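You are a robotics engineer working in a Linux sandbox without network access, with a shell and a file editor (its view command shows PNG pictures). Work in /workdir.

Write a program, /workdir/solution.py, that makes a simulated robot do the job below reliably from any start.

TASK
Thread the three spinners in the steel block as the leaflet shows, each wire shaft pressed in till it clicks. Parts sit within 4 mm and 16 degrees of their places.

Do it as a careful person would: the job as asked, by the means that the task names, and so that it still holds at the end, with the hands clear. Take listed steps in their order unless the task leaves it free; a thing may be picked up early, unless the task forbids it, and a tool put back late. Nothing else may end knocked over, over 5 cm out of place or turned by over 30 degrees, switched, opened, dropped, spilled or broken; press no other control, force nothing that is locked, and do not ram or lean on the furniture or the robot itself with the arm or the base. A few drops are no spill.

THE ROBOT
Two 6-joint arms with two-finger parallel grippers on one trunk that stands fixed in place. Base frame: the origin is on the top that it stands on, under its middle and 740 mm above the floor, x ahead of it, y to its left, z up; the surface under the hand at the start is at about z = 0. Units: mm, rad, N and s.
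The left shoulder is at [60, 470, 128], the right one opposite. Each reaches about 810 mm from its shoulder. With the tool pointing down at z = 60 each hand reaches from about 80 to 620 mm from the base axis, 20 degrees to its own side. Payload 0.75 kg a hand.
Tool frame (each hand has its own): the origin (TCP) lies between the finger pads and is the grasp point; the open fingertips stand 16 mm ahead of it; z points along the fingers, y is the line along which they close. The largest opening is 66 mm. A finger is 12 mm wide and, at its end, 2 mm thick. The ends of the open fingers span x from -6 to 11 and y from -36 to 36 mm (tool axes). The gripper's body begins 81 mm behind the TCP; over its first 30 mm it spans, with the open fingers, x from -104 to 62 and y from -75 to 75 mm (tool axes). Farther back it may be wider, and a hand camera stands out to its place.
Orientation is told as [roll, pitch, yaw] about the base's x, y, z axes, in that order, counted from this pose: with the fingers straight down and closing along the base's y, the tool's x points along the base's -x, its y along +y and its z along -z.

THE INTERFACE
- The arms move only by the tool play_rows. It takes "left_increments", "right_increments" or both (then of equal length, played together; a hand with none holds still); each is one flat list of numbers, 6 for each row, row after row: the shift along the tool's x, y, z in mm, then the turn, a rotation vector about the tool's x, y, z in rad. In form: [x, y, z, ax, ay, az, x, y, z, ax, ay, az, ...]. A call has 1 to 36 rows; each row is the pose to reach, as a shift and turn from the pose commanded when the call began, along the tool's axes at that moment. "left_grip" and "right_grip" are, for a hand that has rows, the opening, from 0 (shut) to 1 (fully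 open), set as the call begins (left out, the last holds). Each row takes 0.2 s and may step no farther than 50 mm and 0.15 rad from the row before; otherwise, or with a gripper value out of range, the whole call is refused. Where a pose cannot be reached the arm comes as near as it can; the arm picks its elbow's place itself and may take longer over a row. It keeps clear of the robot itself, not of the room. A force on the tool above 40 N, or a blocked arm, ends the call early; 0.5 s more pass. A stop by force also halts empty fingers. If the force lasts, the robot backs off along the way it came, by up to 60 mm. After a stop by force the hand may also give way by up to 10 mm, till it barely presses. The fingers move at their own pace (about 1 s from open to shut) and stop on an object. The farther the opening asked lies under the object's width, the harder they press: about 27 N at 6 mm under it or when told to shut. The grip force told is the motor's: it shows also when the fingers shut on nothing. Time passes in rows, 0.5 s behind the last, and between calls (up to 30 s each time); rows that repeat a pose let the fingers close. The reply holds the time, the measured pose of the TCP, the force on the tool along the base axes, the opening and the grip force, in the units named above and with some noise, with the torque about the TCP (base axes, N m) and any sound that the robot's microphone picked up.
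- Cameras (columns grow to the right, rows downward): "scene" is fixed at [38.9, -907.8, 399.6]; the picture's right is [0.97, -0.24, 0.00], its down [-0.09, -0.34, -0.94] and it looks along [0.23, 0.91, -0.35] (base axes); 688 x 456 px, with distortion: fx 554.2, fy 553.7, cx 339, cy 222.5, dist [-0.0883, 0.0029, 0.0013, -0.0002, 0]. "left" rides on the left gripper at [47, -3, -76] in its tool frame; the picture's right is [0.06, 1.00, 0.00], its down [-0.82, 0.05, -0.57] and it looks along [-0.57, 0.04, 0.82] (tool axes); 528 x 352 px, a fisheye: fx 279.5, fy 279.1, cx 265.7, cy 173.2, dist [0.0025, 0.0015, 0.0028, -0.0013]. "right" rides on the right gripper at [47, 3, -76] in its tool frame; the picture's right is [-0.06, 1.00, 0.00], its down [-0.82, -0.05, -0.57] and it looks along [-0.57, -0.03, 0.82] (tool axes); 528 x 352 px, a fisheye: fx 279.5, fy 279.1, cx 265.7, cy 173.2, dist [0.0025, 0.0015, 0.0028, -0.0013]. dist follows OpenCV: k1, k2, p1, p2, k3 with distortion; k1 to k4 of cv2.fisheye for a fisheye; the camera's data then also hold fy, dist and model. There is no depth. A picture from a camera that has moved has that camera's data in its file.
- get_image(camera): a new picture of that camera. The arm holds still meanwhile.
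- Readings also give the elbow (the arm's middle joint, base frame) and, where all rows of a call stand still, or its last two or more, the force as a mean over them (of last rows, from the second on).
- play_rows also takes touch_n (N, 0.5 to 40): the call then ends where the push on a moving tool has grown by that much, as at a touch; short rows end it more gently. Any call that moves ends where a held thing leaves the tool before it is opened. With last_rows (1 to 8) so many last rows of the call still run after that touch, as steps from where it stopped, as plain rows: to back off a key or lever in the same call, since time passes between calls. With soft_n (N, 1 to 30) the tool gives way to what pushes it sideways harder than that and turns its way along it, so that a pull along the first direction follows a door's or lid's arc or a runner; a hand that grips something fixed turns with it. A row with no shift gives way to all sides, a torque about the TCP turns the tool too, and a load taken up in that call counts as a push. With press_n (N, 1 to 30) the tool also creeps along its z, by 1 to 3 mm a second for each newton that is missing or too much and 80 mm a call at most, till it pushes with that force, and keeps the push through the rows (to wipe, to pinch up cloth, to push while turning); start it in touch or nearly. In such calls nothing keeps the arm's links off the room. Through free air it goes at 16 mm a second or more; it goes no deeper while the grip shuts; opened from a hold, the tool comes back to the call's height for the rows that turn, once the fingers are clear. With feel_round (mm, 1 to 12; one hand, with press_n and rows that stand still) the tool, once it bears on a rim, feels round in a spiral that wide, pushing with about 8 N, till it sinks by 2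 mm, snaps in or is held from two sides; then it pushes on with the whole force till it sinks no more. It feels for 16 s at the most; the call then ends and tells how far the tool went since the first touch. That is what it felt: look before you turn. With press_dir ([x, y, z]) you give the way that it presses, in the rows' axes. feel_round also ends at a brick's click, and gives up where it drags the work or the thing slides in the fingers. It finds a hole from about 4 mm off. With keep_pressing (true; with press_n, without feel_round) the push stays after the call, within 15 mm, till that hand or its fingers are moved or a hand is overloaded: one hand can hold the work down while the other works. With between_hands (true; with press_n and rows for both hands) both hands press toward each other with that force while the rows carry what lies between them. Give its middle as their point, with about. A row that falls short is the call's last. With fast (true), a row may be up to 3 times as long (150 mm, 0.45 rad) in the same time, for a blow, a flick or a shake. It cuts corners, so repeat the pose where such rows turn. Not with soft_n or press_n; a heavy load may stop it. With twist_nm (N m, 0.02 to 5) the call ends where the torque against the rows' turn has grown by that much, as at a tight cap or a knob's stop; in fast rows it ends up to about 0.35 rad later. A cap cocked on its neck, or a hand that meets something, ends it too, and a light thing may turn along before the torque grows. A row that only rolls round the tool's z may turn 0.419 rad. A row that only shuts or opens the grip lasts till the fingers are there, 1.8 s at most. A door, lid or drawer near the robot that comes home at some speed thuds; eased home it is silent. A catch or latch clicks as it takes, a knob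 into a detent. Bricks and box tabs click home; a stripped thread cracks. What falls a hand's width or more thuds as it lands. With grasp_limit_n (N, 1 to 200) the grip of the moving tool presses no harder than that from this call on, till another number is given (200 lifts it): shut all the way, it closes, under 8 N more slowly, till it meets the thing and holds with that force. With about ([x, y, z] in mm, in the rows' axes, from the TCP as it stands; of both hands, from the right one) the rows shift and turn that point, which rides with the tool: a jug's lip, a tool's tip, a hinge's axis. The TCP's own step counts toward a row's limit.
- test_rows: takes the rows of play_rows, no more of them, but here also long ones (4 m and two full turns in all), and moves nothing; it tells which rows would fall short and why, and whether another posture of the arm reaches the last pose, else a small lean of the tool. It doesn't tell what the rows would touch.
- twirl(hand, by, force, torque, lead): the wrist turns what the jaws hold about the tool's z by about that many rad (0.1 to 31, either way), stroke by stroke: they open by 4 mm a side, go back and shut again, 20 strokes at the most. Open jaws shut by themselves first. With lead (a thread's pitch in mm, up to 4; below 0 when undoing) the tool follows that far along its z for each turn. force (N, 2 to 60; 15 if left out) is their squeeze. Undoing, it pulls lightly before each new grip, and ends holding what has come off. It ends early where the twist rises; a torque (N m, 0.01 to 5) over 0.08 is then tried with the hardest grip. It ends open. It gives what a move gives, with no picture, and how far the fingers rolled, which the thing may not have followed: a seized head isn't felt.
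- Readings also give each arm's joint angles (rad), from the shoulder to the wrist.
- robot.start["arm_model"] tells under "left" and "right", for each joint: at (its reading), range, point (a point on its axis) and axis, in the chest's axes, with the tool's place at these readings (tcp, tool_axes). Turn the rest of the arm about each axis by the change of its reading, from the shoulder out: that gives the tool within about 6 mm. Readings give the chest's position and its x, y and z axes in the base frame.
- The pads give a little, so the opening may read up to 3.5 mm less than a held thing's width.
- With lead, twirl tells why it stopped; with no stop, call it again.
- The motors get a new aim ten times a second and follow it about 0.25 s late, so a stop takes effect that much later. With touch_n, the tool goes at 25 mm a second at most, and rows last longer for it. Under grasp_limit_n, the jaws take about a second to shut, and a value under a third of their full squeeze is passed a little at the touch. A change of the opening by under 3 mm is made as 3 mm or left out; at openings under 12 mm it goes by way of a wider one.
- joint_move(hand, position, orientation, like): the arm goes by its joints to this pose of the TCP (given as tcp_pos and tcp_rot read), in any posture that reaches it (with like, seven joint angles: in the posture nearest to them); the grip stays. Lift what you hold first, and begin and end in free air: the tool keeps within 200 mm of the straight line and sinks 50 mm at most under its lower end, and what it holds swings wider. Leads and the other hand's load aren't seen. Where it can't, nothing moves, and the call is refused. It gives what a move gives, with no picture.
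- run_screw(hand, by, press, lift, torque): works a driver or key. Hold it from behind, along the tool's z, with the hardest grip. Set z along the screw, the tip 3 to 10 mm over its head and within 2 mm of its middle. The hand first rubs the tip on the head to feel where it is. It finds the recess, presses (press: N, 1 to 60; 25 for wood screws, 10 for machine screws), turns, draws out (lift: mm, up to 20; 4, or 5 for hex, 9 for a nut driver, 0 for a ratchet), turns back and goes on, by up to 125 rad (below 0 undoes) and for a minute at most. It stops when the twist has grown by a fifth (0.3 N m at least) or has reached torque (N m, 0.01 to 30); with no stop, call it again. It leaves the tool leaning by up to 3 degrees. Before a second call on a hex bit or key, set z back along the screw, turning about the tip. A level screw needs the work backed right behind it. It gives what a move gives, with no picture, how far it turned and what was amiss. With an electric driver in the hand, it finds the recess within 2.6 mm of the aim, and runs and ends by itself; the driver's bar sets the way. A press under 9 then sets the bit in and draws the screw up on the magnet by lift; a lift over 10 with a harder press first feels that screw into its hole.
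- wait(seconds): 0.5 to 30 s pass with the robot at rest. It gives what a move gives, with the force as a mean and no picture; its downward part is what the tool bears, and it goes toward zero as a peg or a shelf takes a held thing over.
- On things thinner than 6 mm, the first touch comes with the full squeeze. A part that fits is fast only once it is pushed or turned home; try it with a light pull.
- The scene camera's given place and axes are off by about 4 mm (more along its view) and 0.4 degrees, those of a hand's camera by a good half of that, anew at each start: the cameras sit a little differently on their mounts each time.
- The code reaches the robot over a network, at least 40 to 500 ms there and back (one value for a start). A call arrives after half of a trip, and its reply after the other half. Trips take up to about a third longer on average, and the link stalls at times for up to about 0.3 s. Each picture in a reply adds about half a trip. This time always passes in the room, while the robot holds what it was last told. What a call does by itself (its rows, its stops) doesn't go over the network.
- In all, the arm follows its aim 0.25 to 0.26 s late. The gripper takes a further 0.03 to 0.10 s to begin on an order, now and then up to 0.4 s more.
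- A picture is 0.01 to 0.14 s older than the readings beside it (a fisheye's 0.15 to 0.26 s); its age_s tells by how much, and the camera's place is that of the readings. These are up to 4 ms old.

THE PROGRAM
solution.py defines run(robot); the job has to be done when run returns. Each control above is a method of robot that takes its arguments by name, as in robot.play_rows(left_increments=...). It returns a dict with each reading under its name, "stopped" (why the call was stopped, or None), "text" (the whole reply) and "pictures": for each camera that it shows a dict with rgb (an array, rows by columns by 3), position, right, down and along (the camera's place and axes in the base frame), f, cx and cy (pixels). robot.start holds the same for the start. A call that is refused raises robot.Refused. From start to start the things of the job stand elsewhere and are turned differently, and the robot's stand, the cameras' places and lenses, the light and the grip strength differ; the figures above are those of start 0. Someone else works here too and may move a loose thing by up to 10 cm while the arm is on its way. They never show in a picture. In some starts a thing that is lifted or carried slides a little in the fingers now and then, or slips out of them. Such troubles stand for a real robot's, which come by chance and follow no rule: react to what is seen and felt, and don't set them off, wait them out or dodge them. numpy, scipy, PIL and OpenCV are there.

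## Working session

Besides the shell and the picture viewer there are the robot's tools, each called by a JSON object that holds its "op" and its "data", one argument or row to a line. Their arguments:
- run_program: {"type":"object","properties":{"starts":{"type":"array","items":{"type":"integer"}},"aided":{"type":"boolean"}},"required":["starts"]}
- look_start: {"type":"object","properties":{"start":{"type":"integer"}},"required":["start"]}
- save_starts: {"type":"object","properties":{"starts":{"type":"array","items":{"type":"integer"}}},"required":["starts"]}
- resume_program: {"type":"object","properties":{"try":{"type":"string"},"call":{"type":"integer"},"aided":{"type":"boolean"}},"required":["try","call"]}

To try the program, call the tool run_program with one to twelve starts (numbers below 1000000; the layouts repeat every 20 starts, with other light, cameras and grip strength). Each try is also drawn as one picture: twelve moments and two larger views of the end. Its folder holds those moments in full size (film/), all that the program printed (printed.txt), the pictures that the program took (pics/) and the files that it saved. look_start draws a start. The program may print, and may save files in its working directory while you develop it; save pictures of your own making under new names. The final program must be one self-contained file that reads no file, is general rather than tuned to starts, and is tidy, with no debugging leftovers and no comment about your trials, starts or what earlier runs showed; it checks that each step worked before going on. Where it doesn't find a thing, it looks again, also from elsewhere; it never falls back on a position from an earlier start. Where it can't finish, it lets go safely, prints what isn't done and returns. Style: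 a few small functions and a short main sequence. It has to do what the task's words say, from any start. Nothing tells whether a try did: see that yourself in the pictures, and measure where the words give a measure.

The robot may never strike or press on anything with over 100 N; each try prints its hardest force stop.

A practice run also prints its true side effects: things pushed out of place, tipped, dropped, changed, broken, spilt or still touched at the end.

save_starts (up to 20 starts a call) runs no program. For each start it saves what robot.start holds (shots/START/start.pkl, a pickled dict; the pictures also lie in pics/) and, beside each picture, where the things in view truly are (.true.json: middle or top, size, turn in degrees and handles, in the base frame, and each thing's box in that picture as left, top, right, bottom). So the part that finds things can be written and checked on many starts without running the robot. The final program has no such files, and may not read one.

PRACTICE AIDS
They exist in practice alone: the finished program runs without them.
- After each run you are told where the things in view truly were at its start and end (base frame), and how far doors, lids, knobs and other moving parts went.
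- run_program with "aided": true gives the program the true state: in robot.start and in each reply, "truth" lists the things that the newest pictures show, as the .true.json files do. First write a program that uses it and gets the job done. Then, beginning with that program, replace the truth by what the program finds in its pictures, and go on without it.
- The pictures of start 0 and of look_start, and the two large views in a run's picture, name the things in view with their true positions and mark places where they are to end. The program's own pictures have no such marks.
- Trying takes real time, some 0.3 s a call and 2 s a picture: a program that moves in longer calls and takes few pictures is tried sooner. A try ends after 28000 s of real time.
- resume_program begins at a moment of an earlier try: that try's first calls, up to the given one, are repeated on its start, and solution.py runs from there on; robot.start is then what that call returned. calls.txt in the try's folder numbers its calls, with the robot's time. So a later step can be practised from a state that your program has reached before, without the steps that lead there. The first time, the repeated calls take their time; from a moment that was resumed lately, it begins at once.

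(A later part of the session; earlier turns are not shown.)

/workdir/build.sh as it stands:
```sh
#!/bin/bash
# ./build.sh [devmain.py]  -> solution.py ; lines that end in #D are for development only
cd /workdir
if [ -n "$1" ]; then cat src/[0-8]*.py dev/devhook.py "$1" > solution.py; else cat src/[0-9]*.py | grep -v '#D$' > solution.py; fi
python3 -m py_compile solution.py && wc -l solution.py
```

```bash
cd /workdir && cat src/72_threading.py src/80_job.py dev/m9.py dev/devhook.py
```

```text
# ---------------------------------------------------------------- threading

# Where to try, ahead of and beside the place that the pictures give; each round begins with new pictures.
SEARCH = [[(0, 0), (-1.4, 0), (1.4, 0)], [(0, 0), (-2.7, 0), (2.7, 0)], [(0.7, 1.5), (-0.7, -1.5), (-4, 0), (4, 0)],
          [(0, 0), (-1.4, 1.3), (1.4, -1.3), (-2.7, -1), (2.7, 1)]]


def plan_descent(bench, hand, colour):
    """The held thing's axes on the way down at this station, and how far above its seat to let go."""
    cost, heading, above = best_descent(bench, bench.room(hand), colour, hand.held)
    note('  descent cost %.1f heading %.0f above %.0f' % (cost, np.degrees(heading_error(bench, heading)), above))  #D
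    if np.isinf(cost):
        raise Stopped(f'no way to bring the {hand.held.shape} down as it is held')
    return about(2, heading), above


def find_hole(bench, colour, views):
    """Updates the block's place from close pictures of one hole; tells whether they show it."""
    guess = Sighting(Shape('hole', colour, marks(colour, STATIONS[colour])), bench.block.p, bench.block.R)
    seen = fit(guess, views, (3.0, 3.0, 0.7), (1e-3, 1e-3, 0.02), CLOSE_BLURS)
    note('  target match %.2f' % seen.match, 'moved', seen.middle - guess.middle, 'spread', seen.spread[:3], fits=[(seen, views)])  #D
    found = seen.match > 0.2 and seen.spread[:2].max() < 1.0
    if found:
        bench.block = upright(Sighting(BLOCK, seen.p, seen.R), seen.p[2])
    return found


def find_tip(bench, colour, views, bare):
    """Updates a wire's place from close pictures of its bare end; tells whether they show it."""
    shift, count = find_line(views, bare[0], bare[-1], 2.2 if len(bench.stacks[colour]) == 1 else 1.5)
    note('  target match %.2f' % (count / 10), 'moved', shift, fits=[(Sighting(Shape('tip', colour, [Piece(bare[[0, -1]], 'steel', 30)]), shift, np.eye(3)), views)])  #D
    for thing in bench.stacks[colour] if count > 1 else ():
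        thing.p = thing.p + shift
    return count > 1


def take_aim(bench, hand, colour, axes):
    """Looks at the station from several sides, and updates its place and that of the thing in the fingers."""
    room, shape, entry, views = bench.room(hand), hand.held.shape, entry_of(bench, colour), []
    p, R = hand.held.tool_pose(entry + (12 - min(MOUTH[shape.kind], 0)) * UP, axes)
    bare = min(entry[2] - seat_of(bench, colour)[2] - 2, 50)
    points = entry + (lathe((4.8, 0))[::6] if shape is WIRE else np.linspace(-bare * UP, 0, 6))
    for count in (2 if shape is WIRE else 3, 2, 2):
        views += room.pictures_from(viewpoints_beside(room, points, p, R, views, count))
        sight_held(hand, views[-count:])
        past = [view.without_held() for view in views]
        if find_hole(bench, colour, past) if shape is WIRE else find_tip(bench, colour, past, points):
            return
    raise Stopped(f'the {colour} station is not where it was')


def is_caught(hand):
    """Feels whether the held thing is kept from moving sideways, as by a wire that runs through it."""
    (p, R), ends = hand.pose, []
    for side in (5, -5):
        hand.line(p + side * R[:, 1], R, step=2.5, learn=False, hold=2)
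        ends.append((hand.pose[0] - p) @ R[:, 1])
    hand.line(p + np.mean(ends) * R[:, 1], R, step=2.5, learn=False, hold=2)
    note('   apart', np.r_[ends[0] - ends[1], np.mean(ends)], hand.pose[0] - p)  #D
    return ends[0] - ends[1] < 7.4 and np.linalg.norm((hand.pose[0] - p)[:2]) < 2.8


def enter(hand, mouth, axes):
    """Lowers the mouth of the held thing through this point; tells whether it went in, and rises again if not."""
    p, R = hand.held.tool_pose(mouth - MOUTH[hand.held.shape.kind] * UP, axes)
    hand.home_in(p + 2.5 * UP, R, UP, (8, 3.5, 0), 0.7)
    note('  hover', hand.pose[0] - p)  #D
    for depth in (2, 5.5, 9.5):
        hand.line(p - depth * UP, R, step=1.6, learn=False)
        note('   depth', depth, hand.pose[0] - p + depth * UP)  #D
        if hand.pose[0][2] > p[2] - depth + 4:
            break
    else:
        if hand.held.shape is WIRE or is_caught(hand):
            return True
    hand.line(p + 14 * UP, R, step=4, learn=False)
    return False


def search(bench, hand, colour):
    """Gets the held thing started on its wire, or a wire in its hole; tells how far above its seat to let go."""
    mouth = MOUTH[hand.held.shape.kind]
    for tries in SEARCH:
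        take_aim(bench, hand, colour, plan_descent(bench, hand, colour)[0])
        (axes, above), anchor = plan_descent(bench, hand, colour), hand.held.anchor
        p, R = hand.held.tool_pose(entry_of(bench, colour) + (max(18, 14 + mouth) - mouth) * UP, axes)
        bench.room(hand).travel(hand.arm.inverse(p + 6 * (mouth > 0) * UP, R))
        if mouth > 0:
            hand.home_in(p, R, UP, (4, 0), 2.0)
        for ahead, aside in tries:
            if enter(hand, entry_of(bench, colour) + ahead * unit(np.cross(R[:, 1], UP)) + aside * R[:, 1], axes):
                return above
            sight_held(hand, [hand.look()])
            if hand.held.anchor is not anchor:
                break
        hand.line(p + 6 * UP, R, step=7)
    raise Stopped(f'the {hand.held.shape} does not go in')


def put_on(bench, hand, colour):
    """Brings the held thing onto its wire, or a wire into its hole, lowers it to its seat and lets go."""
    shape, hand.clicked = hand.held.shape, False
    above = search(bench, hand, colour)
    start, R = hand.pose
    p = start + (seat_of(bench, colour)[2] + above - hand.held.from_frame(start, R).p[2]) * UP
    hand.line(p + 3 * UP if start[2] > p[2] + 6 else start, R, step=7, learn=False)
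    hand.line(p, R, step=2, learn=False)
    note('  seated', hand.pose[0] - p, hand.opening)  #D
    if np.linalg.norm((hand.pose[0] - p)[:2]) > 3.5:
        raise Stopped(f'the {shape} is pushed aside on its way down')
    try:
        if shape is WIRE:
            hand.bear_down(35)
            hand.ease_off()
    finally:
        let_go(hand, hand.pose[0] - BACK_OFF * R[:, 2] if shape is WIRE else start + 28 * UP)


def on_station(bench, hand, colour, shape, seat, but=None, lenient=True):
    """Looks for a shape at a station, on this seat or anywhere above it; from more sides while in doubt."""
    views, top = [], seat[2] if shape is WIRE else entry_of(bench, colour)[2] - MOUTH[shape.kind]
    turns = about(2, np.radians(np.arange(0, 360, 30 if shape.kind == 'blade' else 360)) - heading_error(bench, 0.0))
    for share, highest in zip(LENIENCE if lenient else (1.2, 1.1), (seat[2], top, top)):
        heights, room = np.arange(seat[2], highest + 5, 6), bench.room(hand)
        spot = Sighting(shape, seat + min(heights.mean() - seat[2], 15) * UP, turns[0])
        room.balls = np.vstack([room.balls, rod(spot.p, np.r_[seat[:2], top + 5], 6)] + [Sighting(shape, seat, R).balls[::3] for R in turns])
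        for q in viewpoints_beside(room, few(spot.balls), *side_view(room, spot, views), views):
            clear = room.room_at(hand.joints[None], hand.opening)[0] > 10
            views += (room if clear else bench.room(hand)).pictures_from([q])
        seen = find_on_wire(shape, seat, heights, bench.unhidden(views, spot.middle, but))
        if shape is WIRE and seen.score < 0.8 * shape.sure_score:
            seen = find_in_hole(seat, views[-2:])
        note('  on station score %.2f match %.2f' % (seen.score, seen.match), 'off', seen.p - seat, 'tilt %.1f' % np.degrees(np.arccos(min(seen.axis[2], 1))), 'heading %.1f' % np.degrees(heading_error(bench, seen.heading)), fits=[(seen, views)])  #D
        aside = np.linalg.norm((seen.p - seat)[:2])
        if (aside < 12 if shape is WIRE else aside < 7 and seen.p[2] < top + 3) and seen.score > share * shape.sure_score:
            return seen
    return None


# ---------------------------------------------------------------- turning the blades

HEADING_TOLERANCE = np.radians(6.0)


def best_arc(bench, room, thing, held):
    """The postures that turn a held blade about its wire toward its heading, as far as there is room, and what is left."""
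    arm, error, arcs = room.hand.arm, heading_error(bench, thing.heading), []
    for angle in (-error, np.sign(error) * 2 * np.pi - error):
        turns = np.linspace(0, angle, int(abs(angle) / 0.09) + 2)
        p, R = held.tool_pose(thing.p, about(2, turns) @ thing.R)
        q, back = arm.inverse(p, R), arm.inverse(p - BACK_OFF * R[..., 2], R)
        free = arm.allows(q, 0.06) & arm.allows(back, 0.06) & (abs(np.diff(q, axis=0, prepend=q[:1])).max(1) < 0.4)
        count = free.cumprod().sum()
        cost = arm.strain(q[:count]) + np.maximum(*(room_cost(room, at[:count], held.site.width + 8, -1.0) for at in (q, back)))
        count = max((cost < 9).cumprod().sum(), 1)
        arcs.append((q[:count], abs(angle - turns[count - 1]) + 0.05 * abs(angle)))
        if count == len(turns):
            break
    return min(arcs, key=lambda arc: arc[1])


def turn_blade(bench, colour, thing):
    """Grips a threaded blade, turns it toward the heading that the leaflet shows, lets go and looks at it."""
    def onward(hand):
        room = bench.room(hand, but=thing)
        return lambda held: 5 * best_arc(bench, room, thing, held)[1]

    grasp = best_grasp(bench, [thing], onward)
    note(' turn', grasp, 'by %.0f' % -np.degrees(heading_error(bench, thing.heading)))  #D
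    grasp = grasp and look_and_plan(bench, grasp, onward(grasp.hand))
    if grasp is None:
        raise Stopped(f'no way to grasp the {thing.shape}')
    hand = grasp.hand
    hand.held = close_on(bench, grasp)
    try:
        hand.follow(best_arc(bench, bench.room(hand, but=thing), thing, hand.held)[0], learn=False)
        thing.R = hand.held.from_frame(*hand.pose).R
        note('  turned to %.0f' % np.degrees(heading_error(bench, thing.heading)))  #D
    finally:
        let_go(hand, hand.pose[0] - BACK_OFF * hand.pose[1][:, 2])
    sight_blade(bench, hand, colour, thing)


def sight_blade(bench, hand, colour, thing):
    seen = on_station(bench, hand, colour, thing.shape, seat_of(bench, colour, bench.stacks[colour].index(thing)), but=thing)
    if seen is None:
        raise Stopped(f'the {thing.shape} is not on the {colour} wire')
    thing.p, thing.R = seen.p, seen.R
    park(bench, hand)


# ---------------------------------------------------------------- the job

ATTEMPTS = 7


def get_ready(bench):
    """Surveys the table, calibrates both arms on its pictures and finds the things."""
    for hand in bench.hands:
        hand.sync()
    views = survey(bench.hands)
    spots, misfit = calibrate(bench.hands, views)
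    for hand in bench.hands:
        hand.grey = table_grey([view for view in views if view.hand is hand])
    bench.leaflet = find_leaflet(spots)
    bench.take_stock(views)
    bench.level()
    note('ready: misfit %.2f' % misfit, len(spots), len(bench.loose))  #D


def get_clear(bench, hand):
    """Lifts a hand from wherever it has stopped, lays down what it still holds and parks it."""
    if hand.held is None or hand.opening < 0.3 * hand.held.site.width:
        hand.held = None
        hand.grip(max(hand.opening + 4, 16), 4)
    (p, R), top = hand.pose, SURVEY_HEIGHT + (20 if hand.held else 0)
    for _ in range(2):
        path = hand.arm.inverse(grid(p[0], p[1], np.arange(hand.pose[0][2], top, 10)), R)
        path = path[hand.arm.allows(path, -0.02).cumprod() > 0]
        if len(path) > 1:
            with suppress(OutOfReach):
                hand.follow(path, learn=False)
    hand.sync()
    if hand.held:
        lay_down(bench, hand)
    park(bench, hand)


def start_afresh(bench):
    """Frees both hands and finds everything anew."""
    for hand in sorted(bench.hands, key=lambda h: h.pose[0][2]):
        get_clear(bench, hand)
    bench.surveys += 1
    bench.take_stock(survey(bench.hands, bench.surveys))


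def with_retries(bench, action):
    """Does an action; after a mishap the table is surveyed again and the action is told so."""
    for attempt in range(ATTEMPTS):
        try:
            if attempt:
                start_afresh(bench)
            return action(attempt > 0)
        except Stopped as why:
            print('Trouble:', why)
            note('!!!!!', why, [f.name for f in traceback.extract_tb(why.__traceback__)[1:]])  #D
    raise Stopped(f'given up after {ATTEMPTS} attempts')


def nearer_hand(bench, colour):
    return min(bench.hands, key=lambda hand: np.linalg.norm(bench.hole(colour) - hand.arm.shoulder))


def is_seated(bench, hand, colour, shape, lenient):
    """Looks whether a thing has come to its seat and books it there; one that is short of it counts as loose."""
    seat = seat_of(bench, colour)
    seen = on_station(bench, hand, colour, shape, seat, lenient=lenient)
    seated = seen and seen.p[2] < seat[2] + (3.3 if shape.kind == 'blade' else 4.5)
    seated = seated and (shape is not WIRE or seen.axis[2] > 0.99 and any(h.clicked for h in bench.hands))
    if seen:
        bench.loose = [thing for thing in bench.loose if np.linalg.norm((thing.p - seat)[:2]) > 12]
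        seen = upright(seen, seen.p[2]) if shape is WIRE and seen.axis[2] > 0.99 else seen
        (bench.stacks[colour] if seated else bench.loose).append(seen)
    park(bench, hand)
    return seated


def add_part(bench, colour, shape):
    """Threads one thing, or presses one wire in."""
    def attempt(again):
        nonlocal brought
        if len(bench.stacks[colour]) > count:
            return
        if brought and is_seated(bench, nearer_hand(bench, colour), colour, shape, lenient=False):
            return bench.take_stock(bench.views)
        hand, brought = fetch(bench, colour, shape), True
        put_on(bench, hand, colour)
        if not is_seated(bench, hand, colour, shape, lenient=True):
            raise Stopped(f'the {shape} has not come to its seat')

    count, brought = len(bench.stacks[colour]), False
    for hand in bench.hands:
        hand.clicked = False
    with_retries(bench, attempt)


def align_blades(bench, colour, look_first=False):
    """Turns the blade on this wire, if there is one, till it points as the leaflet shows."""
    def attempt(again):
        if again or look_first:
            sight_blade(bench, nearer_hand(bench, colour), colour, thing)
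        for _ in range(6):
            if abs(heading_error(bench, thing.heading)) < HEADING_TOLERANCE * (2 if look_first else 1):
                return
            turn_blade(bench, colour, thing)
        raise Stopped(f'the {thing.shape} does not turn')

    for thing in bench.stacks[colour]:
        if thing.shape.kind == 'blade':
            with_retries(bench, attempt)


def thread_spinners(bench):
    for step in STEPS:
        for colour in sorted(step, key=lambda c: -np.linalg.norm(bench.hole(c) - bench.hands[0].arm.shoulder)):
            add_part(bench, colour, step[colour])
            if step[colour].kind == 'blade':
                align_blades(bench, colour)
    for colour in STATIONS:
        align_blades(bench, colour, look_first=True)


def give_up(bench, why):
    """Tells what is missing and gets the hands empty and out of the way."""
    print(f'Not finished: {why}.')
    for colour in STATIONS:
        print(f'Missing at the {colour} label:', ', '.join(map(str, bench.missing(colour))) or 'no part')
    for hand in bench.hands:
        try:
            if bench.block:
                get_clear(bench, hand)
        except Stopped as trouble:
            print(f'The {hand.name} hand stays where it is: {trouble}.')


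def run(robot):
    bench = Bench((Hand(robot, 'left'), Hand(robot, 'right')))
    try:
        get_ready(bench)
        thread_spinners(bench)
        print('The three spinners are threaded.')
    except Stopped as why:
        give_up(bench, why)

_get_ready, _add_part, _align, _run, BENCH, TURNS = get_ready, add_part, align_blades, run, [], {}
def get_ready(bench):
    BENCH.append(bench)
    if not resumed(bench.hands[0].robot, bench): _get_ready(bench)
def add_part(bench, colour, shape):
    TURNS[colour] = TURNS.get(colour, 0) + 1
    if len(bench.stacks[colour]) < TURNS[colour]:
        checkpoint(bench); note('=====', colour, shape, 'cpu %.0f calls %d' % (time.process_time(), NOW[1])); _add_part(bench, colour, shape)
def align_blades(bench, colour, **k):
    checkpoint(bench); note('===== align', colour, k); _align(bench, colour, **k)
def run(robot):
    try: _run(robot)
    except Exception: note(traceback.format_exc()); print(traceback.format_exc()[-600:])
    finally: dump(BENCH[0])
import pickle, time, traceback, os
np.set_printoptions(precision=1, suppress=True, linewidth=250, floatmode='fixed')
SHOTS, LOG, FITS, POINTS, NOW = [], [], [], [], [0.0, 0]
LOGFILE = open('log.txt', 'w')
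def note(*words, fits=()):
    print('%5.0f' % NOW[0], *words, *['#%d' % (len(FITS) + k) for k in range(len(fits))], file=LOGFILE, flush=True)
    for seen, views in fits:
        FITS.append(dict(shape=seen.shape.kind + ' ' + seen.shape.colour, points=seen.shape.points, p=seen.p.copy(), R=seen.R.copy(), score=seen.score, views=[(v.number, v.p.copy(), v.R.copy(), v.tool_p.copy(), v.tool_R.copy()) for v in views], word=str(words[0])))
def grasp_text(g):
    held = g.thing.in_frame(g.p, g.R)
    return '%s %s at %s tilt %.0f cost %.1f w%.0f op%.0f lean %.0f slant %.0f pad %s' % (g.hand.name, g.thing.shape, g.thing.p, np.degrees(np.arccos(min(g.thing.axis[2], 1))), g.cost, g.site.width, g.opening, np.degrees(np.arctan2(-held.axis[0], -held.axis[2])), np.degrees(np.arccos(-g.R[2, 2])), held.at(g.site.touch.mean(0))[::2])
Grasp.__str__ = grasp_text
TRUTH = {}
_look = Hand.look
def _look2(self):
    get = self.robot.get_image
    def spy(**k):
        r = get(**k); TRUTH[len(SHOTS)] = r.get('truth'); return r
    class Proxy:
        get_image = staticmethod(spy)
    robot, self.robot = self.robot, Proxy
    try: v = _look(self)
    finally: self.robot = robot
    v.number = len(SHOTS); NOW[1] += 1
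    SHOTS.append(dict(side=self.side, read=v.read, opening=v.opening, t=NOW[0]))
    return v
Hand.look = _look2
_read = Hand.read
def _logged(self, reply):
    _read(self, reply)
    if reply['t'] != NOW[0]: NOW[:] = reply['t'], NOW[1] + 1
    for line in reply.get('text', '').splitlines():
        if line.strip() and not line.startswith(('t:', 'left_', 'right_', 'chest', 'stops so far', 'head pan', 'left joints allow', 'right joints allow', 'truth')): note('   >>', line[:400])
    LOG.append(dict(side=self.side, t=reply['t'], q=self.q.copy(), aim=getattr(self, 'going', self.q).copy(), F=np.r_[reply[self.name + '_force'], reply[self.name + '_moment']], lag=self.lag.copy(), op=self.opening, gf=reply[self.name + '_gripper_force']))
Hand.read = _logged
_init = Hand.__init__
def _init2(self, robot, name):
    robot.start.setdefault('pictures', {})
    if name not in robot.start['pictures']: robot.start['pictures'][name] = dict(f=279.5, fy=279.1, cx=265.7, cy=173.2, dist=[0.0025, 0.0015, 0.0028, -0.0013])
    _init(self, robot, name)
Hand.__init__ = _init2
SHAPES = {str(x): x for st in STEPS for x in st.values()}
SHAPES.update({str(BOARD): BOARD, str(BLOCK): BLOCK})
def state_of(b):
    f = lambda x: (str(x.shape), x.p.copy(), x.R.copy())
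    return dict(t=NOW[0], hands={h.side: dict(errors=h.errors, mounts=list(h.mounts), grey=h.grey, lag=h.lag.copy(), aim=h.aim.copy(), lens=h.lens.__dict__, arm=dict(h.arm.__dict__)) for h in b.hands},
                stacks={c: [f(x) for x in s] for c, s in b.stacks.items()}, loose=[f(x) for x in b.loose], boards={s: f(x) for s, x in b.boards.items()}, block=b.block and f(b.block), leaflet=b.leaflet and b.leaflet.__dict__)
def checkpoint(b): POINTS.append(state_of(b))
def dump(b): pickle.dump(dict(shots=SHOTS, log=LOG, fits=FITS, points=POINTS, truth=TRUTH, last=state_of(b)), open('D.pkl', 'wb'))
def restore(b, S):
    g = lambda x: Sighting(SHAPES.get(x[0], BLOCK), x[1], x[2])
    for h in b.hands:
        d = dict(S['hands'][h.side]); h.lens.__dict__.update(d.pop('lens')); h.arm.__dict__.update(d.pop('arm')); h.__dict__.update(d); h.going = h.aim; h.arm.offsets = h.errors[:6]
    b.stacks = {c: [g(x) for x in s] for c, s in S['stacks'].items()}; b.loose = [g(x) for x in S['loose']]; b.boards = {s: g(x) for s, x in S['boards'].items()}; b.block = g(S['block'])
    b.leaflet = Slab(S['leaflet']['middle'], S['leaflet']['axes'], S['leaflet']['half'])
def resumed(robot, b):
    if robot.start['t'] < 5: return False
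    S = min([S for run in open('/workdir/dev/resume.txt').read().split() for S in pickle.load(open('/workdir/runs/%s/D.pkl' % run, 'rb'))['points']], key=lambda S: abs(S['t'] - robot.start['t']))
    note('resumed', S['t'], robot.start['t']); restore(b, S); return True
```

```bash
cd /workdir && export OPENBLAS_NUM_THREADS=1 && ./build.sh dev/m9.py && cp -r src src_053 && cd dev && (timeout 500 python3 dry.py 3 2>&1 | tail -8) ; cd .. && cat src/[0-9]*.py | grep -v '#D$' | awk 'length>120 {print length": "$0}'
```

```text
2325 solution.py
3 116s calls 663 pics 198 t 1581
123:                          np.arccos(np.clip(M[..., 2, 2], -1, 1)), self.side * np.arctan2(M[..., 2, 1], -M[..., 2, 0])], -1)
124:         return np.minimum(q - JOINT_LOW - np.maximum(self.offsets, 0), JOINT_HIGH + np.minimum(self.offsets, 0) - q).min(-1)
121:         """Inside the joints' ranges, off the dead points, and the upper arm not leaning back to the wall on the left."""
122:     """The true pose of a camera that is read at (p, R); errors are six joint offsets, then the mount's shift and turn."""
125: # How far the command leads each joint when it turns down (first row) and up: at the start, and the bounds of what is learnt.
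127:             self.play(self.aim + np.array([[0.3], [0.6], [0.85], [1], [1], [1]]) * (aims[-1] - self.aim), tries - 1, **options)
134:         """Pushes straight down, ever harder, till a click or this force; the joints are loaded in step so that the hand stays put."""
125:         by_spot = np.stack([(lens.pixels(local + 1e-3 * d) - pixels + misfit) / 1e-3 for d in np.eye(3)], -1) @ flip(R[view])
150:         found.append(view.rgb[pixels[:, 1], pixels[:, 0]][(abs(x - 280) < 180) & (abs(y) < 480) & (view.uncovered()[pixels[:, 1], pixels[:, 0]] > 0)])
123:         """For each posture: the least gap of the fingers with their load (points in the tool's frame), and of the rest."""
122:             front = np.minimum(front, np.minimum(self.to_balls(points, near), self.to_slabs(points)).min(1) - LOAD_RADIUS)
125:         ends, opening, load = np.array([self.hand.joints, goal]), self.hand.opening, self.hand.held and self.hand.held.load()
125:     return Shape('bead', colour, [Piece(lathe(*zip(np.sqrt(6.6 ** 2 - height ** 2), height + 6)), material, 32)] + holes(12))
147: WEIGHT = Shape('weight', 'brass', [Piece(lathe((5.6, 0), (6.55, 2), (6.8, 6), (6.75, 12.5), (5.9, 19.4), (3.7, 25.3)), 'brass', 44)] + holes(25.3))
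129: WIRE = Shape('wire', 'steel', [Piece(lathe((3.6, 0), (3.6, 39.5)), 'steel', 40, 0.5), Piece(lathe((6, -3), (6, 0)), 'brass', 24),
122:     """For each spot of the outline: pose lever, how far out the edge seems (pixels), its trust, its weight, its match."""
121:         where = (start[:, None] + (steps + grown)[:, None] * (view.pixels(at + out) - start)[:, None]).astype(np.float32)
121:     signs = np.concatenate([edge_signs(*pair, views[0].shade) for pair in zip(shape.pieces, parts)], 1) * seen[..., 4:-4]
123:         where = view.pixels(seen.at(middle + np.linspace(0.1, 0.8, 15)[:, None, None] * (rim - middle))).astype(np.float32)
122:     """The sideways direction, and how clearly a thin line shows at these offsets (mm) beside an upright row of points."""
122:     where = [view.pixels(points[:, None] + (offsets + d)[:, None] * aside).astype(np.float32) for d in (0, -flank, flank)]
131:     line, left, right = (cv2.blur(cv2.remap(view.balanced(), w, None, cv2.INTER_LINEAR).astype(np.float32), (1, 7)) for w in where)
122:     seen = np.min([cv2.erode(cv2.remap(view.uncovered(), w, None, cv2.INTER_NEAREST), np.ones((7, 1))) for w in where], 0)
126:             normal, pull = normal + np.outer(aside, aside) / 0.2 ** 2, pull + aside * (peak @ offsets / peak.sum()) / 0.2 ** 2
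129:         return ((abs(view.pixels(point) - view.lens.centre) < [250, 162]).all() and np.isinf(view.to_fingers(-way[None], 2.0))[0]
122:     rough = [fit(Sighting(shape, point - R @ shape.middle, R), views, swivel=swivel, blurs=[*coarse, 1.5]) for R in poses]
126:     options = dict(shift=(1, 1, 4), swivel=(0.05, 0.05, 0.01) if shape.kind != 'blade' else (0.025, 0.025, 0.2), pivot=6 * UP)
130:     fine, coarse = (cv2.GaussianBlur(bright * clear, (0, 0), s) / (cv2.GaussianBlur(clear, (0, 0), s) + 1e-3) for s in (0.9, 3.5))
121:     seconds = [grain(after, sheet + share * (after.tool_p - before.tool_p)) * (first != 0) for share in (0, 0.6, 0.8, 1)]
132:     alike = [(first * second).sum() / np.sqrt((first ** 2 * (second != 0)).sum() * (second ** 2).sum() + 100) for second in seconds]
121:                 (430, -150, -100, 5), (430, -250, -70, -30), (330, -280, 0, 0), (440, -170, 20, 60), (180, -160, 20, 15),
122:     """Pictures of the whole table from well above the tallest things; each variant but 0 takes them from other places."""
131:         1: [(55, y, 78) for y in (-62, 0, 62)] + [(-18, y, 30) for y in (-46, 0, 46)] + [(-70, y, 30) for y in (-69, -23, 23, 69)]}
131:     return Slab(np.array([plane[0] * y + plane[2], y, 0]) + 100 * back, np.c_[back, along, np.cross(back, along)], (102, 215, 330))
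124:     strength = np.array([cv2.GaussianBlur(m, (0, 0), radius / CELL / 1.6) - cv2.GaussianBlur(m, (0, 0), radius / CELL * 1.3)
123:         racked = [best_fit([Sighting(WIRE, p + 3 * UP, np.eye(3))], best_views(views, p + 53 * UP), shift=3.0, swivel=0.03)
122:         """Nil inside the leaflet, the block and the boards' labels; low far from a shape's board and where it was not."""
134:         return [view.without(thing for thing in things if np.linalg.norm(thing.middle - view.p) < np.linalg.norm(point - view.p) + 10)
125:     """Where a kind of thing can be held: its width there (along y of the axes), the line on which the pads touch, a cost."""
131:         costs[k, going] = room_cost(room, q[k, going], held.site.width + 3, -0.5) + arm.strain(q[k, going]) * (1 if k < 2 else 0.3)
132:     total = np.maximum.accumulate(np.nan_to_num(costs, nan=np.inf, posinf=np.inf))[1:] + above[1:, None] / FREE_FALL.get(kind, 12.0)
145:         lean, side, x, z = grid(np.radians(np.arange(-170, 181, 10)), np.radians(sides), (-5.5, -3, 0, 2.5, 5, 7.5, 10), (8, 10.5, 12.5, 14.5)).T
131:         sight = 0.5 * (lean - 0.5) ** 2 + short_of(1.2, lean, 0.3) if lean > 0 else 0.4 + 1.2 * min(-2 * lean, 1) + 0.3 * lean ** 2
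122:         self.hand, self.thing, self.site, self.p, self.R, self.opening, self.cost = hand, thing, site, p, R, opening, cost
122:     """Joint angles for these tool poses, and how poorly, unsafely and as in the pictures taken each shows some points."""
127:         views += room.pictures_from(viewpoints_beside(room, few(thing.balls), grasp.p - grasp.R @ (10, 0, 32), grasp.R, views))
121:     """Poses over the bare table for the held thing, the likely best first: in free room, its top toward the shoulder."""
122:     k, swerve, tilt, askew, fall = grid(np.argsort(cost)[:14], np.arange(-9, 9) * np.pi / 9, tilts, askews, (1.5, 5, 9)).T
125:     """Puts the held thing on the bare table, or a wire back where it stood; rate gives the cost of going on from a place."""
141:         room.balls = np.vstack([room.balls, rod(spot.p, np.r_[seat[:2], top + 5], 6)] + [Sighting(shape, seat, R).balls[::3] for R in turns])
122:         if (aside < 12 if shape is WIRE else aside < 7 and seen.p[2] < top + 3) and seen.score > share * shape.sure_score:
123:     """The postures that turn a held blade about its wire toward its heading, as far as there is room, and what is left."""
128:         cost = arm.strain(q[:count]) + np.maximum(*(room_cost(room, at[:count], held.site.width + 8, -1.0) for at in (q, back)))
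125:     seen = on_station(bench, hand, colour, thing.shape, seat_of(bench, colour, bench.stacks[colour].index(thing)), but=thing)
```

```bash
cd /workdir && ls runs | tail -70 | tr '\n' ' '; echo; grep -h '!!!!!' runs/04[127]*/log.txt runs/034*/log.txt | sed 's/^ *[0-9]* !!!!! //; s/\[.*//' | sort | uniq -c | sort -rn; grep -il 'slip\|slid' runs/0[34]*/printed.txt runs/0[34]*/log.txt | head -30; ls runs/047_start193
```

```text
032_start1 032_start10 032_start12 032_start13 032_start14 032_start15 032_start16 032_start17 032_start18 032_start19 032_start2 032_start6 034_start122 034_start124 034_start125 034_start130 034_start132 034_start134 034_start135 034_start136 034_start138 034_start139 035_start156 036_start156 037_start156 038_start156 039_start156 040_start156 041_start140 041_start144 041_start145 041_start146 041_start147 041_start149 041_start150 041_start152 041_start155 041_start159 042_start161 042_start162 042_start163 042_start166 042_start167 042_start168 042_start169 042_start170 042_start171 042_start172 042_start173 042_start174 043_start171 044_start171 045_start171 046_start171 047_start185 047_start186 047_start188 047_start189 047_start191 047_start192 047_start193 047_start197 047_start198 047_start199 048_start192 049_start156 050_start156 051_start156 052_start156 053_start156 
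     10 the steel wire is not where it was 
     10 the silver blade is not where it was 
     10 the fingers missed the gold blade 
     10 no way to grasp the silver blade 
      7 the gold blade is not on the orange wire 
      6 the brass weight sticks on its peg 
      6 the brass weight is not where it was 
      5 the white bead does not go in 
      5 the purple skirt sticks on its peg 
      4 something holds the hand back 
      3 the purple skirt is not where it was 
      3 the gold blade is not where it was 
      3 stopped in row 3 (left hand): the force on the tool passed its limit at 40 N (the readings are from after the stop); the commanded pose is now the measured one 
      2 the white bead is not where it was 
      2 the silver blade has not come to its seat 
      2 the gold blade has not come to its seat 
      2 the fingers missed the silver blade 
      2 no green skirt in sight 
      1 the orange skirt is not where it was 
      1 the gold blade has left the fingers 
      1 the fingers missed the steel wire 
      1 the fingers missed the brass weight 
      1 the brass weight has not come to its seat 
      1 stopped in row 9 (right hand): the held thing left the tool; the commanded pose is now the measured one 
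      1 stopped in row 9 (right hand): the force on the tool passed its limit at 40 N (the readings are from after the stop); the commanded pose is now the measured one 
      1 stopped in row 9 (left hand): the held thing left the tool; the commanded pose is now the measured one 
      1 stopped in row 7 (left hand): the held thing left the tool; the commanded pose is now the measured one 
      1 stopped in row 6 (left hand): the force on the tool passed its limit at 40 N (the readings are from after the stop); the commanded pose is now the measured one 
      1 stopped in row 4 (right hand): the held thing left the tool; the commanded pose is now the measured one 
      1 stopped in row 4 (right hand): the force on the tool passed its limit at 40 N (the readings are from after the stop); the commanded pose is now the measured one 
      1 stopped in row 3 (right hand): the force on the tool passed its limit at 40 N (the readings are from after the stop); the commanded pose is now the measured one 
      1 no way to bring the gold blade down as it is held 
      1 no silver blade in sight 
runs/041_start146/log.txt
runs/041_start147/log.txt
runs/041_start150/log.txt
runs/041_start152/log.txt
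D.pkl
calls.txt
film
film.png
log.txt
pics
printed.txt
solution.py
```

```bash
cd /workdir && grep -H '>>' runs/04[127]*/log.txt | sed 's/^[^>]*>> //' | sed 's/[0-9.-]\+/N/g' | cut -c1-150 | sort | uniq -c | sort -rn | head -30; grep -H '!!!!!' runs/047*/log.txt | cut -c1-220
```

```text
     95 heard: snap
      5 stopped in row N (left hand): the force on the tool passed its limit at N N (the readings are from after the stop); the commanded pose is now the meas
      3 stopped in row N (right hand): the force on the tool passed its limit at N N (the readings are from after the stop); the commanded pose is now the mea
      2 the left upper arm leant on something, up to N N
      2 stopped in row N (left hand): the held thing left the tool; the commanded pose is now the measured one
      1 stopped in row N (right hand): the held thing left the tool; the commanded pose is now the measured one
      1 left hand out of reach, approached as far as the arm can: row N (row N: joint N at its end (N is at the shoulder); short by N mm and N rad)
runs/047_start185/log.txt:  510 !!!!! no green skirt in sight ['attempt', 'fetch']
runs/047_start189/log.txt:  486 !!!!! the purple skirt is not where it was ['attempt', 'fetch', 'pick_up', 'look_and_plan']
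runs/047_start191/log.txt: 1700 !!!!! the fingers missed the gold blade ['attempt', 'turn_blade', 'close_on']
runs/047_start191/log.txt: 2209 !!!!! the gold blade has not come to its seat ['attempt']
runs/047_start192/log.txt:  323 !!!!! stopped in row 3 (left hand): the force on the tool passed its limit at 40 N (the readings are from after the stop); the commanded pose is now the measured one ['attempt', 'put_on', 
runs/047_start192/log.txt:  542 !!!!! stopped in row 6 (left hand): the force on the tool passed its limit at 40 N (the readings are from after the stop); the commanded pose is now the measured one ['attempt', 'put_on', 
runs/047_start192/log.txt:  741 !!!!! the fingers missed the steel wire ['attempt', 'fetch', 'pick_up', 'close_on']
runs/047_start192/log.txt: 1036 !!!!! the steel wire is not where it was ['attempt', 'fetch', 'pick_up', 'look_and_plan']
runs/047_start192/log.txt: 1202 !!!!! the steel wire is not where it was ['attempt', 'fetch', 'pick_up', 'look_and_plan']
runs/047_start192/log.txt: 1375 !!!!! the steel wire is not where it was ['attempt', 'fetch', 'pick_up', 'look_and_plan']
runs/047_start192/log.txt: 1661 !!!!! the steel wire is not where it was ['attempt', 'fetch', 'pick_up', 'look_and_plan']
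runs/047_start192/log.txt: 1834 !!!!! the steel wire is not where it was ['attempt', 'fetch', 'pick_up', 'look_and_plan']
runs/047_start192/log.txt: 2008 !!!!! the steel wire is not where it was ['attempt', 'fetch', 'pick_up', 'look_and_plan']
runs/047_start192/log.txt: 2185 !!!!! the steel wire is not where it was ['attempt', 'fetch', 'pick_up', 'look_and_plan']
runs/047_start192/log.txt: 2361 !!!!! the steel wire is not where it was ['attempt', 'fetch', 'pick_up', 'look_and_plan']
runs/047_start192/log.txt: 2544 !!!!! the steel wire is not where it was ['attempt', 'fetch', 'pick_up', 'look_and_plan']
runs/047_start192/log.txt: 2728 !!!!! the steel wire is not where it was ['attempt', 'fetch', 'pick_up', 'look_and_plan']
runs/047_start193/log.txt:  912 !!!!! the brass weight is not where it was ['attempt', 'fetch', 'pick_up', 'look_and_plan']
runs/047_start197/log.txt:  506 !!!!! the orange skirt is not where it was ['attempt', 'fetch', 'pick_up', 'look_and_plan']
runs/047_start197/log.txt: 1652 !!!!! no way to bring the gold blade down as it is held ['attempt', 'put_on', 'search', 'plan_descent']
runs/047_start198/log.txt:  778 !!!!! the purple skirt is not where it was ['attempt', 'fetch', 'pick_up', 'look_and_plan']
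```

```bash
cd /workdir && grep -H -B6 -A3 'held thing left\|has left the fingers' runs/03[124]*/log.txt runs/04[127]*/log.txt | grep -v 'push\|depth' | cut -c1-200 | head -90; grep -H 'leant on' runs/0[34]*/log.txt | cut -c1-200
```

```text
runs/032_start13/log.txt- 1950 ===== green gold blade cpu 84 calls 894
runs/032_start13/log.txt- 1950  plan right gold blade at [294.2 -92.0  14.9] tilt 59 cost 10.6 w8 op21 lean 60 slant 28 pad [10.0 14.5]
runs/032_start13/log.txt- 1967   sharpen gold blade score 0.54 match 0.61 moved [-0.0 -1.0  1.0] turned 0.9 tilt 58.2 low 1.0 #112
runs/032_start13/log.txt- 1967   replanned right gold blade at [294.2 -93.0  16.0] tilt 58 cost 9.9 w8 op21 lean 60 slant 27 pad [10.0 14.5]
runs/032_start13/log.txt- 1986   shut 7.3 off [ 0.1 -0.9  0.8] [ 0.1  0.2 -0.1]
runs/032_start13/log.txt- 1986   in hand y 0.9 #113
runs/032_start13/log.txt: 1989    >> stopped in row 7 (right hand): the held thing left the tool; the commanded pose is now the measured one
runs/032_start13/log.txt: 1989 !!!!! stopped in row 7 (right hand): the held thing left the tool; the commanded pose is now the measured one ['attempt', 'fetch', 'pick_up', 'line', 'follow', 'send']
runs/032_start13/log.txt- 2147   on station score 0.01 match 0.16 off [-0.4 11.0  6.2] tilt 13.7 heading 61.4 #114
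runs/032_start13/log.txt- 2154   on station score 0.01 match 0.16 off [0.3 9.0 1.9] tilt 13.6 heading 67.1 #115
runs/032_start13/log.txt- 2162  plan right gold blade at [293.7 -96.3  13.7] tilt 43 cost 5.6 w8 op16 lean 40 slant 23 pad [ 7.5 14.5]
--
runs/032_start16/log.txt-  943    loose score 0.34 match 0.39 moved [ 0.4  0.0 -2.3] turned [ -0.9 -39.0  -1.6] TAKEN
runs/032_start16/log.txt-  943   held score 0.34 match 0.39 moved [ 0.4  0.0 -2.3] turned [ -0.9 -39.0  -1.6] y 0.04 lean 11 op 12.5 #43
runs/032_start16/log.txt-  946   descent cost inf heading 0 above 82
runs/032_start16/log.txt-  946 !!!!! no way to bring the brass weight down as it is held ['attempt', 'put_on', 'search', 'plan_descent']
runs/032_start16/log.txt-  949   lay down [450.0 480.0   1.5] tilt 0
runs/032_start16/log.txt-  953    >> heard: thud
runs/032_start16/log.txt:  953    >> stopped in row 12 (left hand): the held thing left the tool; the commanded pose is now the measured one
runs/032_start16/log.txt:  953 !!!!! stopped in row 12 (left hand): the held thing left the tool; the commanded pose is now the measured one ['start_afresh', 'get_clear', 'lay_down', 'travel', 'swing'
runs/032_start16/log.txt- 1110   on station score 0.00 match 0.11 off [-0.1  3.4 -6.5] tilt 5.2 heading -4.6 #44
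runs/032_start16/log.txt- 1122   on station score 0.00 match 0.07 off [ 1.6 -1.4 14.7] tilt 1.4 heading 4.8 #45
runs/032_start16/log.txt- 1128  plan left brass weight at [278.9 174.5  20.6] tilt 50 cost 0.3 w14 op27 lean 50 slant 8 pad [2.5 8.0]
--
runs/032_start16/log.txt- 1156    loose score 0.51 match 0.58 moved [-0.1  0.5  0.3] turned [-0.0 -4.2 -1.0] 
runs/032_start16/log.txt- 1156   held score 0.51 match 0.58 moved [-0.2  0.3  0.5] turned [-0.0 -0.0  0.0] y 0.34 lean 50 op 12.5 #48
runs/032_start16/log.txt- 1156   descent cost 0.1 heading 102 above 1
runs/032_start16/log.txt- 1164    >> stopped in row 29 (left hand): the arm was blocked (hand on something outside); the commanded pose is now the measured one
runs/032_start16/log.txt- 1164 !!!!! stopped in row 29 (left hand): the arm was blocked (hand on something outside); the commanded pose is now the measured one ['attempt', 'put_on', 'search', 'take_ai
runs/032_start16/log.txt- 1166    >> heard: thud
runs/032_start16/log.txt: 1166    >> stopped in row 7 (left hand): the held thing left the tool; the commanded pose is now the measured one
runs/032_start16/log.txt: 1166 !!!!! stopped in row 7 (left hand): the held thing left the tool; the commanded pose is now the measured one ['start_afresh', 'get_clear', 'follow', 'send']
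runs/032_start16/log.txt- 1319   on station score 0.00 match 0.08 off [-4.4  0.1  4.2] tilt 6.1 heading -3.4 #49
runs/032_start16/log.txt- 1329   on station score 0.00 match 0.06 off [-0.8 -0.4 87.7] tilt 4.1 heading -3.0 #50
runs/032_start16/log.txt- 1334  plan left brass weight at [397.2 335.9   8.1] tilt 93 cost 1.5 w14 op27 lean 70 slant 23 pad [ 0.0 12.5]
--
runs/032_start6/log.txt-  783 ===== green brass weight cpu 48 calls 393
runs/032_start6/log.txt-  783  plan left brass weight at [437.3 319.3   7.7] tilt 94 cost 1.8 w14 op27 lean 90 slant 4 pad [ 2.5 12.5]
runs/032_start6/log.txt-  792   sharpen brass weight score 0.34 match 0.40 moved [0.3 0.5 1.3] turned 1.4 tilt 93.1 low 1.4 #47
runs/032_start6/log.txt-  792   replanned left brass weight at [437.6 319.6   8.8] tilt 93 cost 1.7 w14 op27 lean 90 slant 3 pad [ 2.5 10.5]
runs/032_start6/log.txt-  804   shut 12.7 off [ 0.9  0.4 -1.0] [-0.0  0.2 -0.0]
runs/032_start6/log.txt-  804   in hand y -0.4 #48
runs/032_start6/log.txt:  806    >> stopped in row 6 (left hand): the held thing left the tool; the commanded pose is now the measured one
runs/032_start6/log.txt:  806 !!!!! stopped in row 6 (left hand): the held thing left the tool; the commanded pose is now the measured one ['attempt', 'fetch', 'pick_up', 'line', 'follow', 'send']
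runs/032_start6/log.txt-  951   on station score 0.00 match 0.04 off [-0.3 -0.1  7.4] tilt 3.5 heading 0.0 #49
runs/032_start6/log.txt-  956   on station score 0.00 match 0.03 off [-0.6 -1.2 38.6] tilt 2.9 heading 9.2 #50
runs/032_start6/log.txt-  961  plan left brass weight at [433.3 326.4   7.0] tilt 88 cost 1.2 w14 op27 lean 80 slant 8 pad [ 2.5 12.5]
--
runs/034_start130/log.txt- 1574  plan right gold blade at [ 408.8 -330.0    3.5] tilt 65 cost 21.0 w8 op21 lean 70 slant 28 pad [10.0 14.5]
runs/034_start130/log.txt- 1574  shift right gold blade at [ 408.8 -330.0    3.5] tilt 65 cost 12.3 w32 op45 lean -100 slant 35 pad [-3.0 14.5]
runs/034_start130/log.txt- 1583   sharpen gold blade score 0.50 match 0.64 moved [ 0.5 -0.0  0.7] turned 1.8 tilt 63.7 low 1.0 #100
runs/034_start130/log.txt- 1583   replanned right gold blade at [ 409.1 -329.9    4.5] tilt 64 cost 10.3 w32 op45 lean -100 slant 36 pad [-3.0 14.5]
runs/034_start130/log.txt- 1596   shut 24.1 off [ 1.4 -0.6 -3.0] [-0.1 -0.5  0.1]
runs/034_start130/log.txt- 1596   in hand y 0.6 #101
runs/034_start130/log.txt: 1598 !!!!! the gold blade has left the fingers ['attempt', 'fetch', 'pick_up', 'sight_held']
runs/034_start130/log.txt- 1729  plan right gold blade at [ 408.0 -327.6    4.4] tilt 64 cost 21.5 w8 op16 lean 50 slant 14 pad [10.0 14.5]
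runs/034_start130/log.txt- 1729  shift right gold blade at [ 408.0 -327.6    4.4] tilt 64 cost 12.7 w8 op16 lean -50 slant 22 pad [-5.5 14.5]
runs/034_start130/log.txt- 1745   sharpen gold blade score 0.54 match 0.65 moved [-0.6 -0.2 -0.0] turned 1.7 tilt 64.9 low 0.5 #102
--
runs/034_start130/log.txt- 2087   sharpen gold blade score 0.58 match 0.68 moved [-0.9 -0.6 -1.0] turned 1.5 tilt 64.5 low 0.5 #104
runs/034_start130/log.txt- 2087   replanned right gold blade at [ 417.3 -318.3    4.0] tilt 64 cost 13.1 w32 op45 lean -90 slant 26 pad [-3.0 14.5]
runs/034_start130/log.txt- 2100   sharpen gold blade score 0.54 match 0.62 moved [0.6 0.0 0.3] turned 1.2 tilt 64.0 low 0.9 #105
runs/034_start130/log.txt- 2100   replanned right gold blade at [ 417.9 -318.5    4.4] tilt 64 cost 11.0 w32 op45 lean -90 slant 26 pad [-3.0 14.5]
runs/034_start130/log.txt- 2112   shut 31.0 off [0.3 0.2 0.2] [ 0.0 -0.0  0.1]
runs/034_start130/log.txt- 2112   in hand y -0.2 #106
runs/034_start130/log.txt: 2114    >> stopped in row 4 (right hand): the held thing left the tool; the commanded pose is now the measured one
runs/034_start130/log.txt: 2114 !!!!! stopped in row 4 (right hand): the held thing left the tool; the commanded pose is now the measured one ['attempt', 'fetch', 'pick_up', 'lift_clear', 'line', 'fol
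runs/034_start130/log.txt- 2119   lay down [ 145.0 -110.7    4.8] tilt 48
runs/034_start130/log.txt- 2259  plan right gold blade at [ 418.8 -317.3    3.4] tilt 64 cost 22.8 w8 op21 lean -60 slant 27 pad [-5.5 14.5]
runs/034_start130/log.txt- 2259  shift right gold blade at [ 418.8 -317.3    3.4] tilt 64 cost 13.7 w32 op40 lean -10 slant 54 pad [ 7.5 14.5]
--
runs/041_start140/log.txt- 1208   lay down [431.2 414.1   8.3] tilt 90
runs/041_start140/log.txt- 1230  plan left brass weight at [431.1 414.0   8.6] tilt 90 cost 1.1 w14 op27 lean 70 slant 20 pad [ 2.5 12.5]
runs/041_start140/log.txt- 1244   sharpen brass weight score 0.42 match 0.47 moved [ 1.1  3.0 -0.5] turned 1.4 tilt 91.1 low 1.3 #58
runs/041_start140/log.txt- 1244   replanned left brass weight at [432.2 417.2   8.2] tilt 91 cost 1.5 w14 op27 lean 70 slant 21 pad [ 2.5 12.5]
runs/041_start140/log.txt- 1255   shut 12.7 off [ 1.1  0.8 -0.0] [-0.3  0.1  0.1]
runs/041_start140/log.txt- 1255   in hand y -0.8 #59
runs/041_start140/log.txt: 1257    >> stopped in row 7 (left hand): the held thing left the tool; the commanded pose is now the measured one
runs/041_start140/log.txt: 1257 !!!!! stopped in row 7 (left hand): the held thing left the tool; the commanded pose is now the measured one ['attempt', 'fetch', 'pick_up', 'lift_clear', 'line', 'foll
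runs/041_start140/log.txt- 1387  plan left brass weight at [431.9 414.5   5.5] tilt 88 cost 5.6 w14 op27 lean 80 slant 8 pad [-5.5 10.5]
runs/041_start140/log.txt- 1416   sharpen brass weight score 0.45 match 0.51 moved [0.0 0.4 3.0] turned 3.3 tilt 91.0 low 2.1 #60
runs/041_start140/log.txt- 1416   replanned left brass weight at [431.9 415.0   9.0] tilt 91 cost 5.6 w14 op27 lean 80 slant 11 pad [ 0.0 10.5]
--
runs/042_start168/log.txt-  527 ===== green green skirt cpu 38 calls 259
runs/042_start168/log.txt-  527  plan left green skirt at [277.2 161.0  13.1] tilt 0 cost 0.3 w15 op28 lean 40 slant 40 pad [2.5 8.0]
runs/042_start168/log.txt-  538   sharpen green skirt score 0.50 match 0.62 moved [0.7 0.6 0.3] turned 1.7 tilt 1.5 low 15.3 #25
runs/042_start168/log.txt-  538   replanned left green skirt at [277.5 161.2  13.4] tilt 1 cost 0.5 w15 op28 lean 40 slant 41 pad [2.5 8.0]
runs/042_start168/log.txt-  551   shut 14.5 off [-0.7 -0.0  0.6] [ 0.1 -0.2 -0.1]
runs/042_start168/log.txt-  551   in hand y 0.1 #26
runs/042_start168/log.txt:  554    >> stopped in row 9 (left hand): the held thing left the tool; the commanded pose is now the measured one
runs/047_start198/log.txt:   71    >> the left upper arm leant on something, up to 22 N
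runs/047_start198/log.txt:   74    >> the left upper arm leant on something, up to 21 N
```

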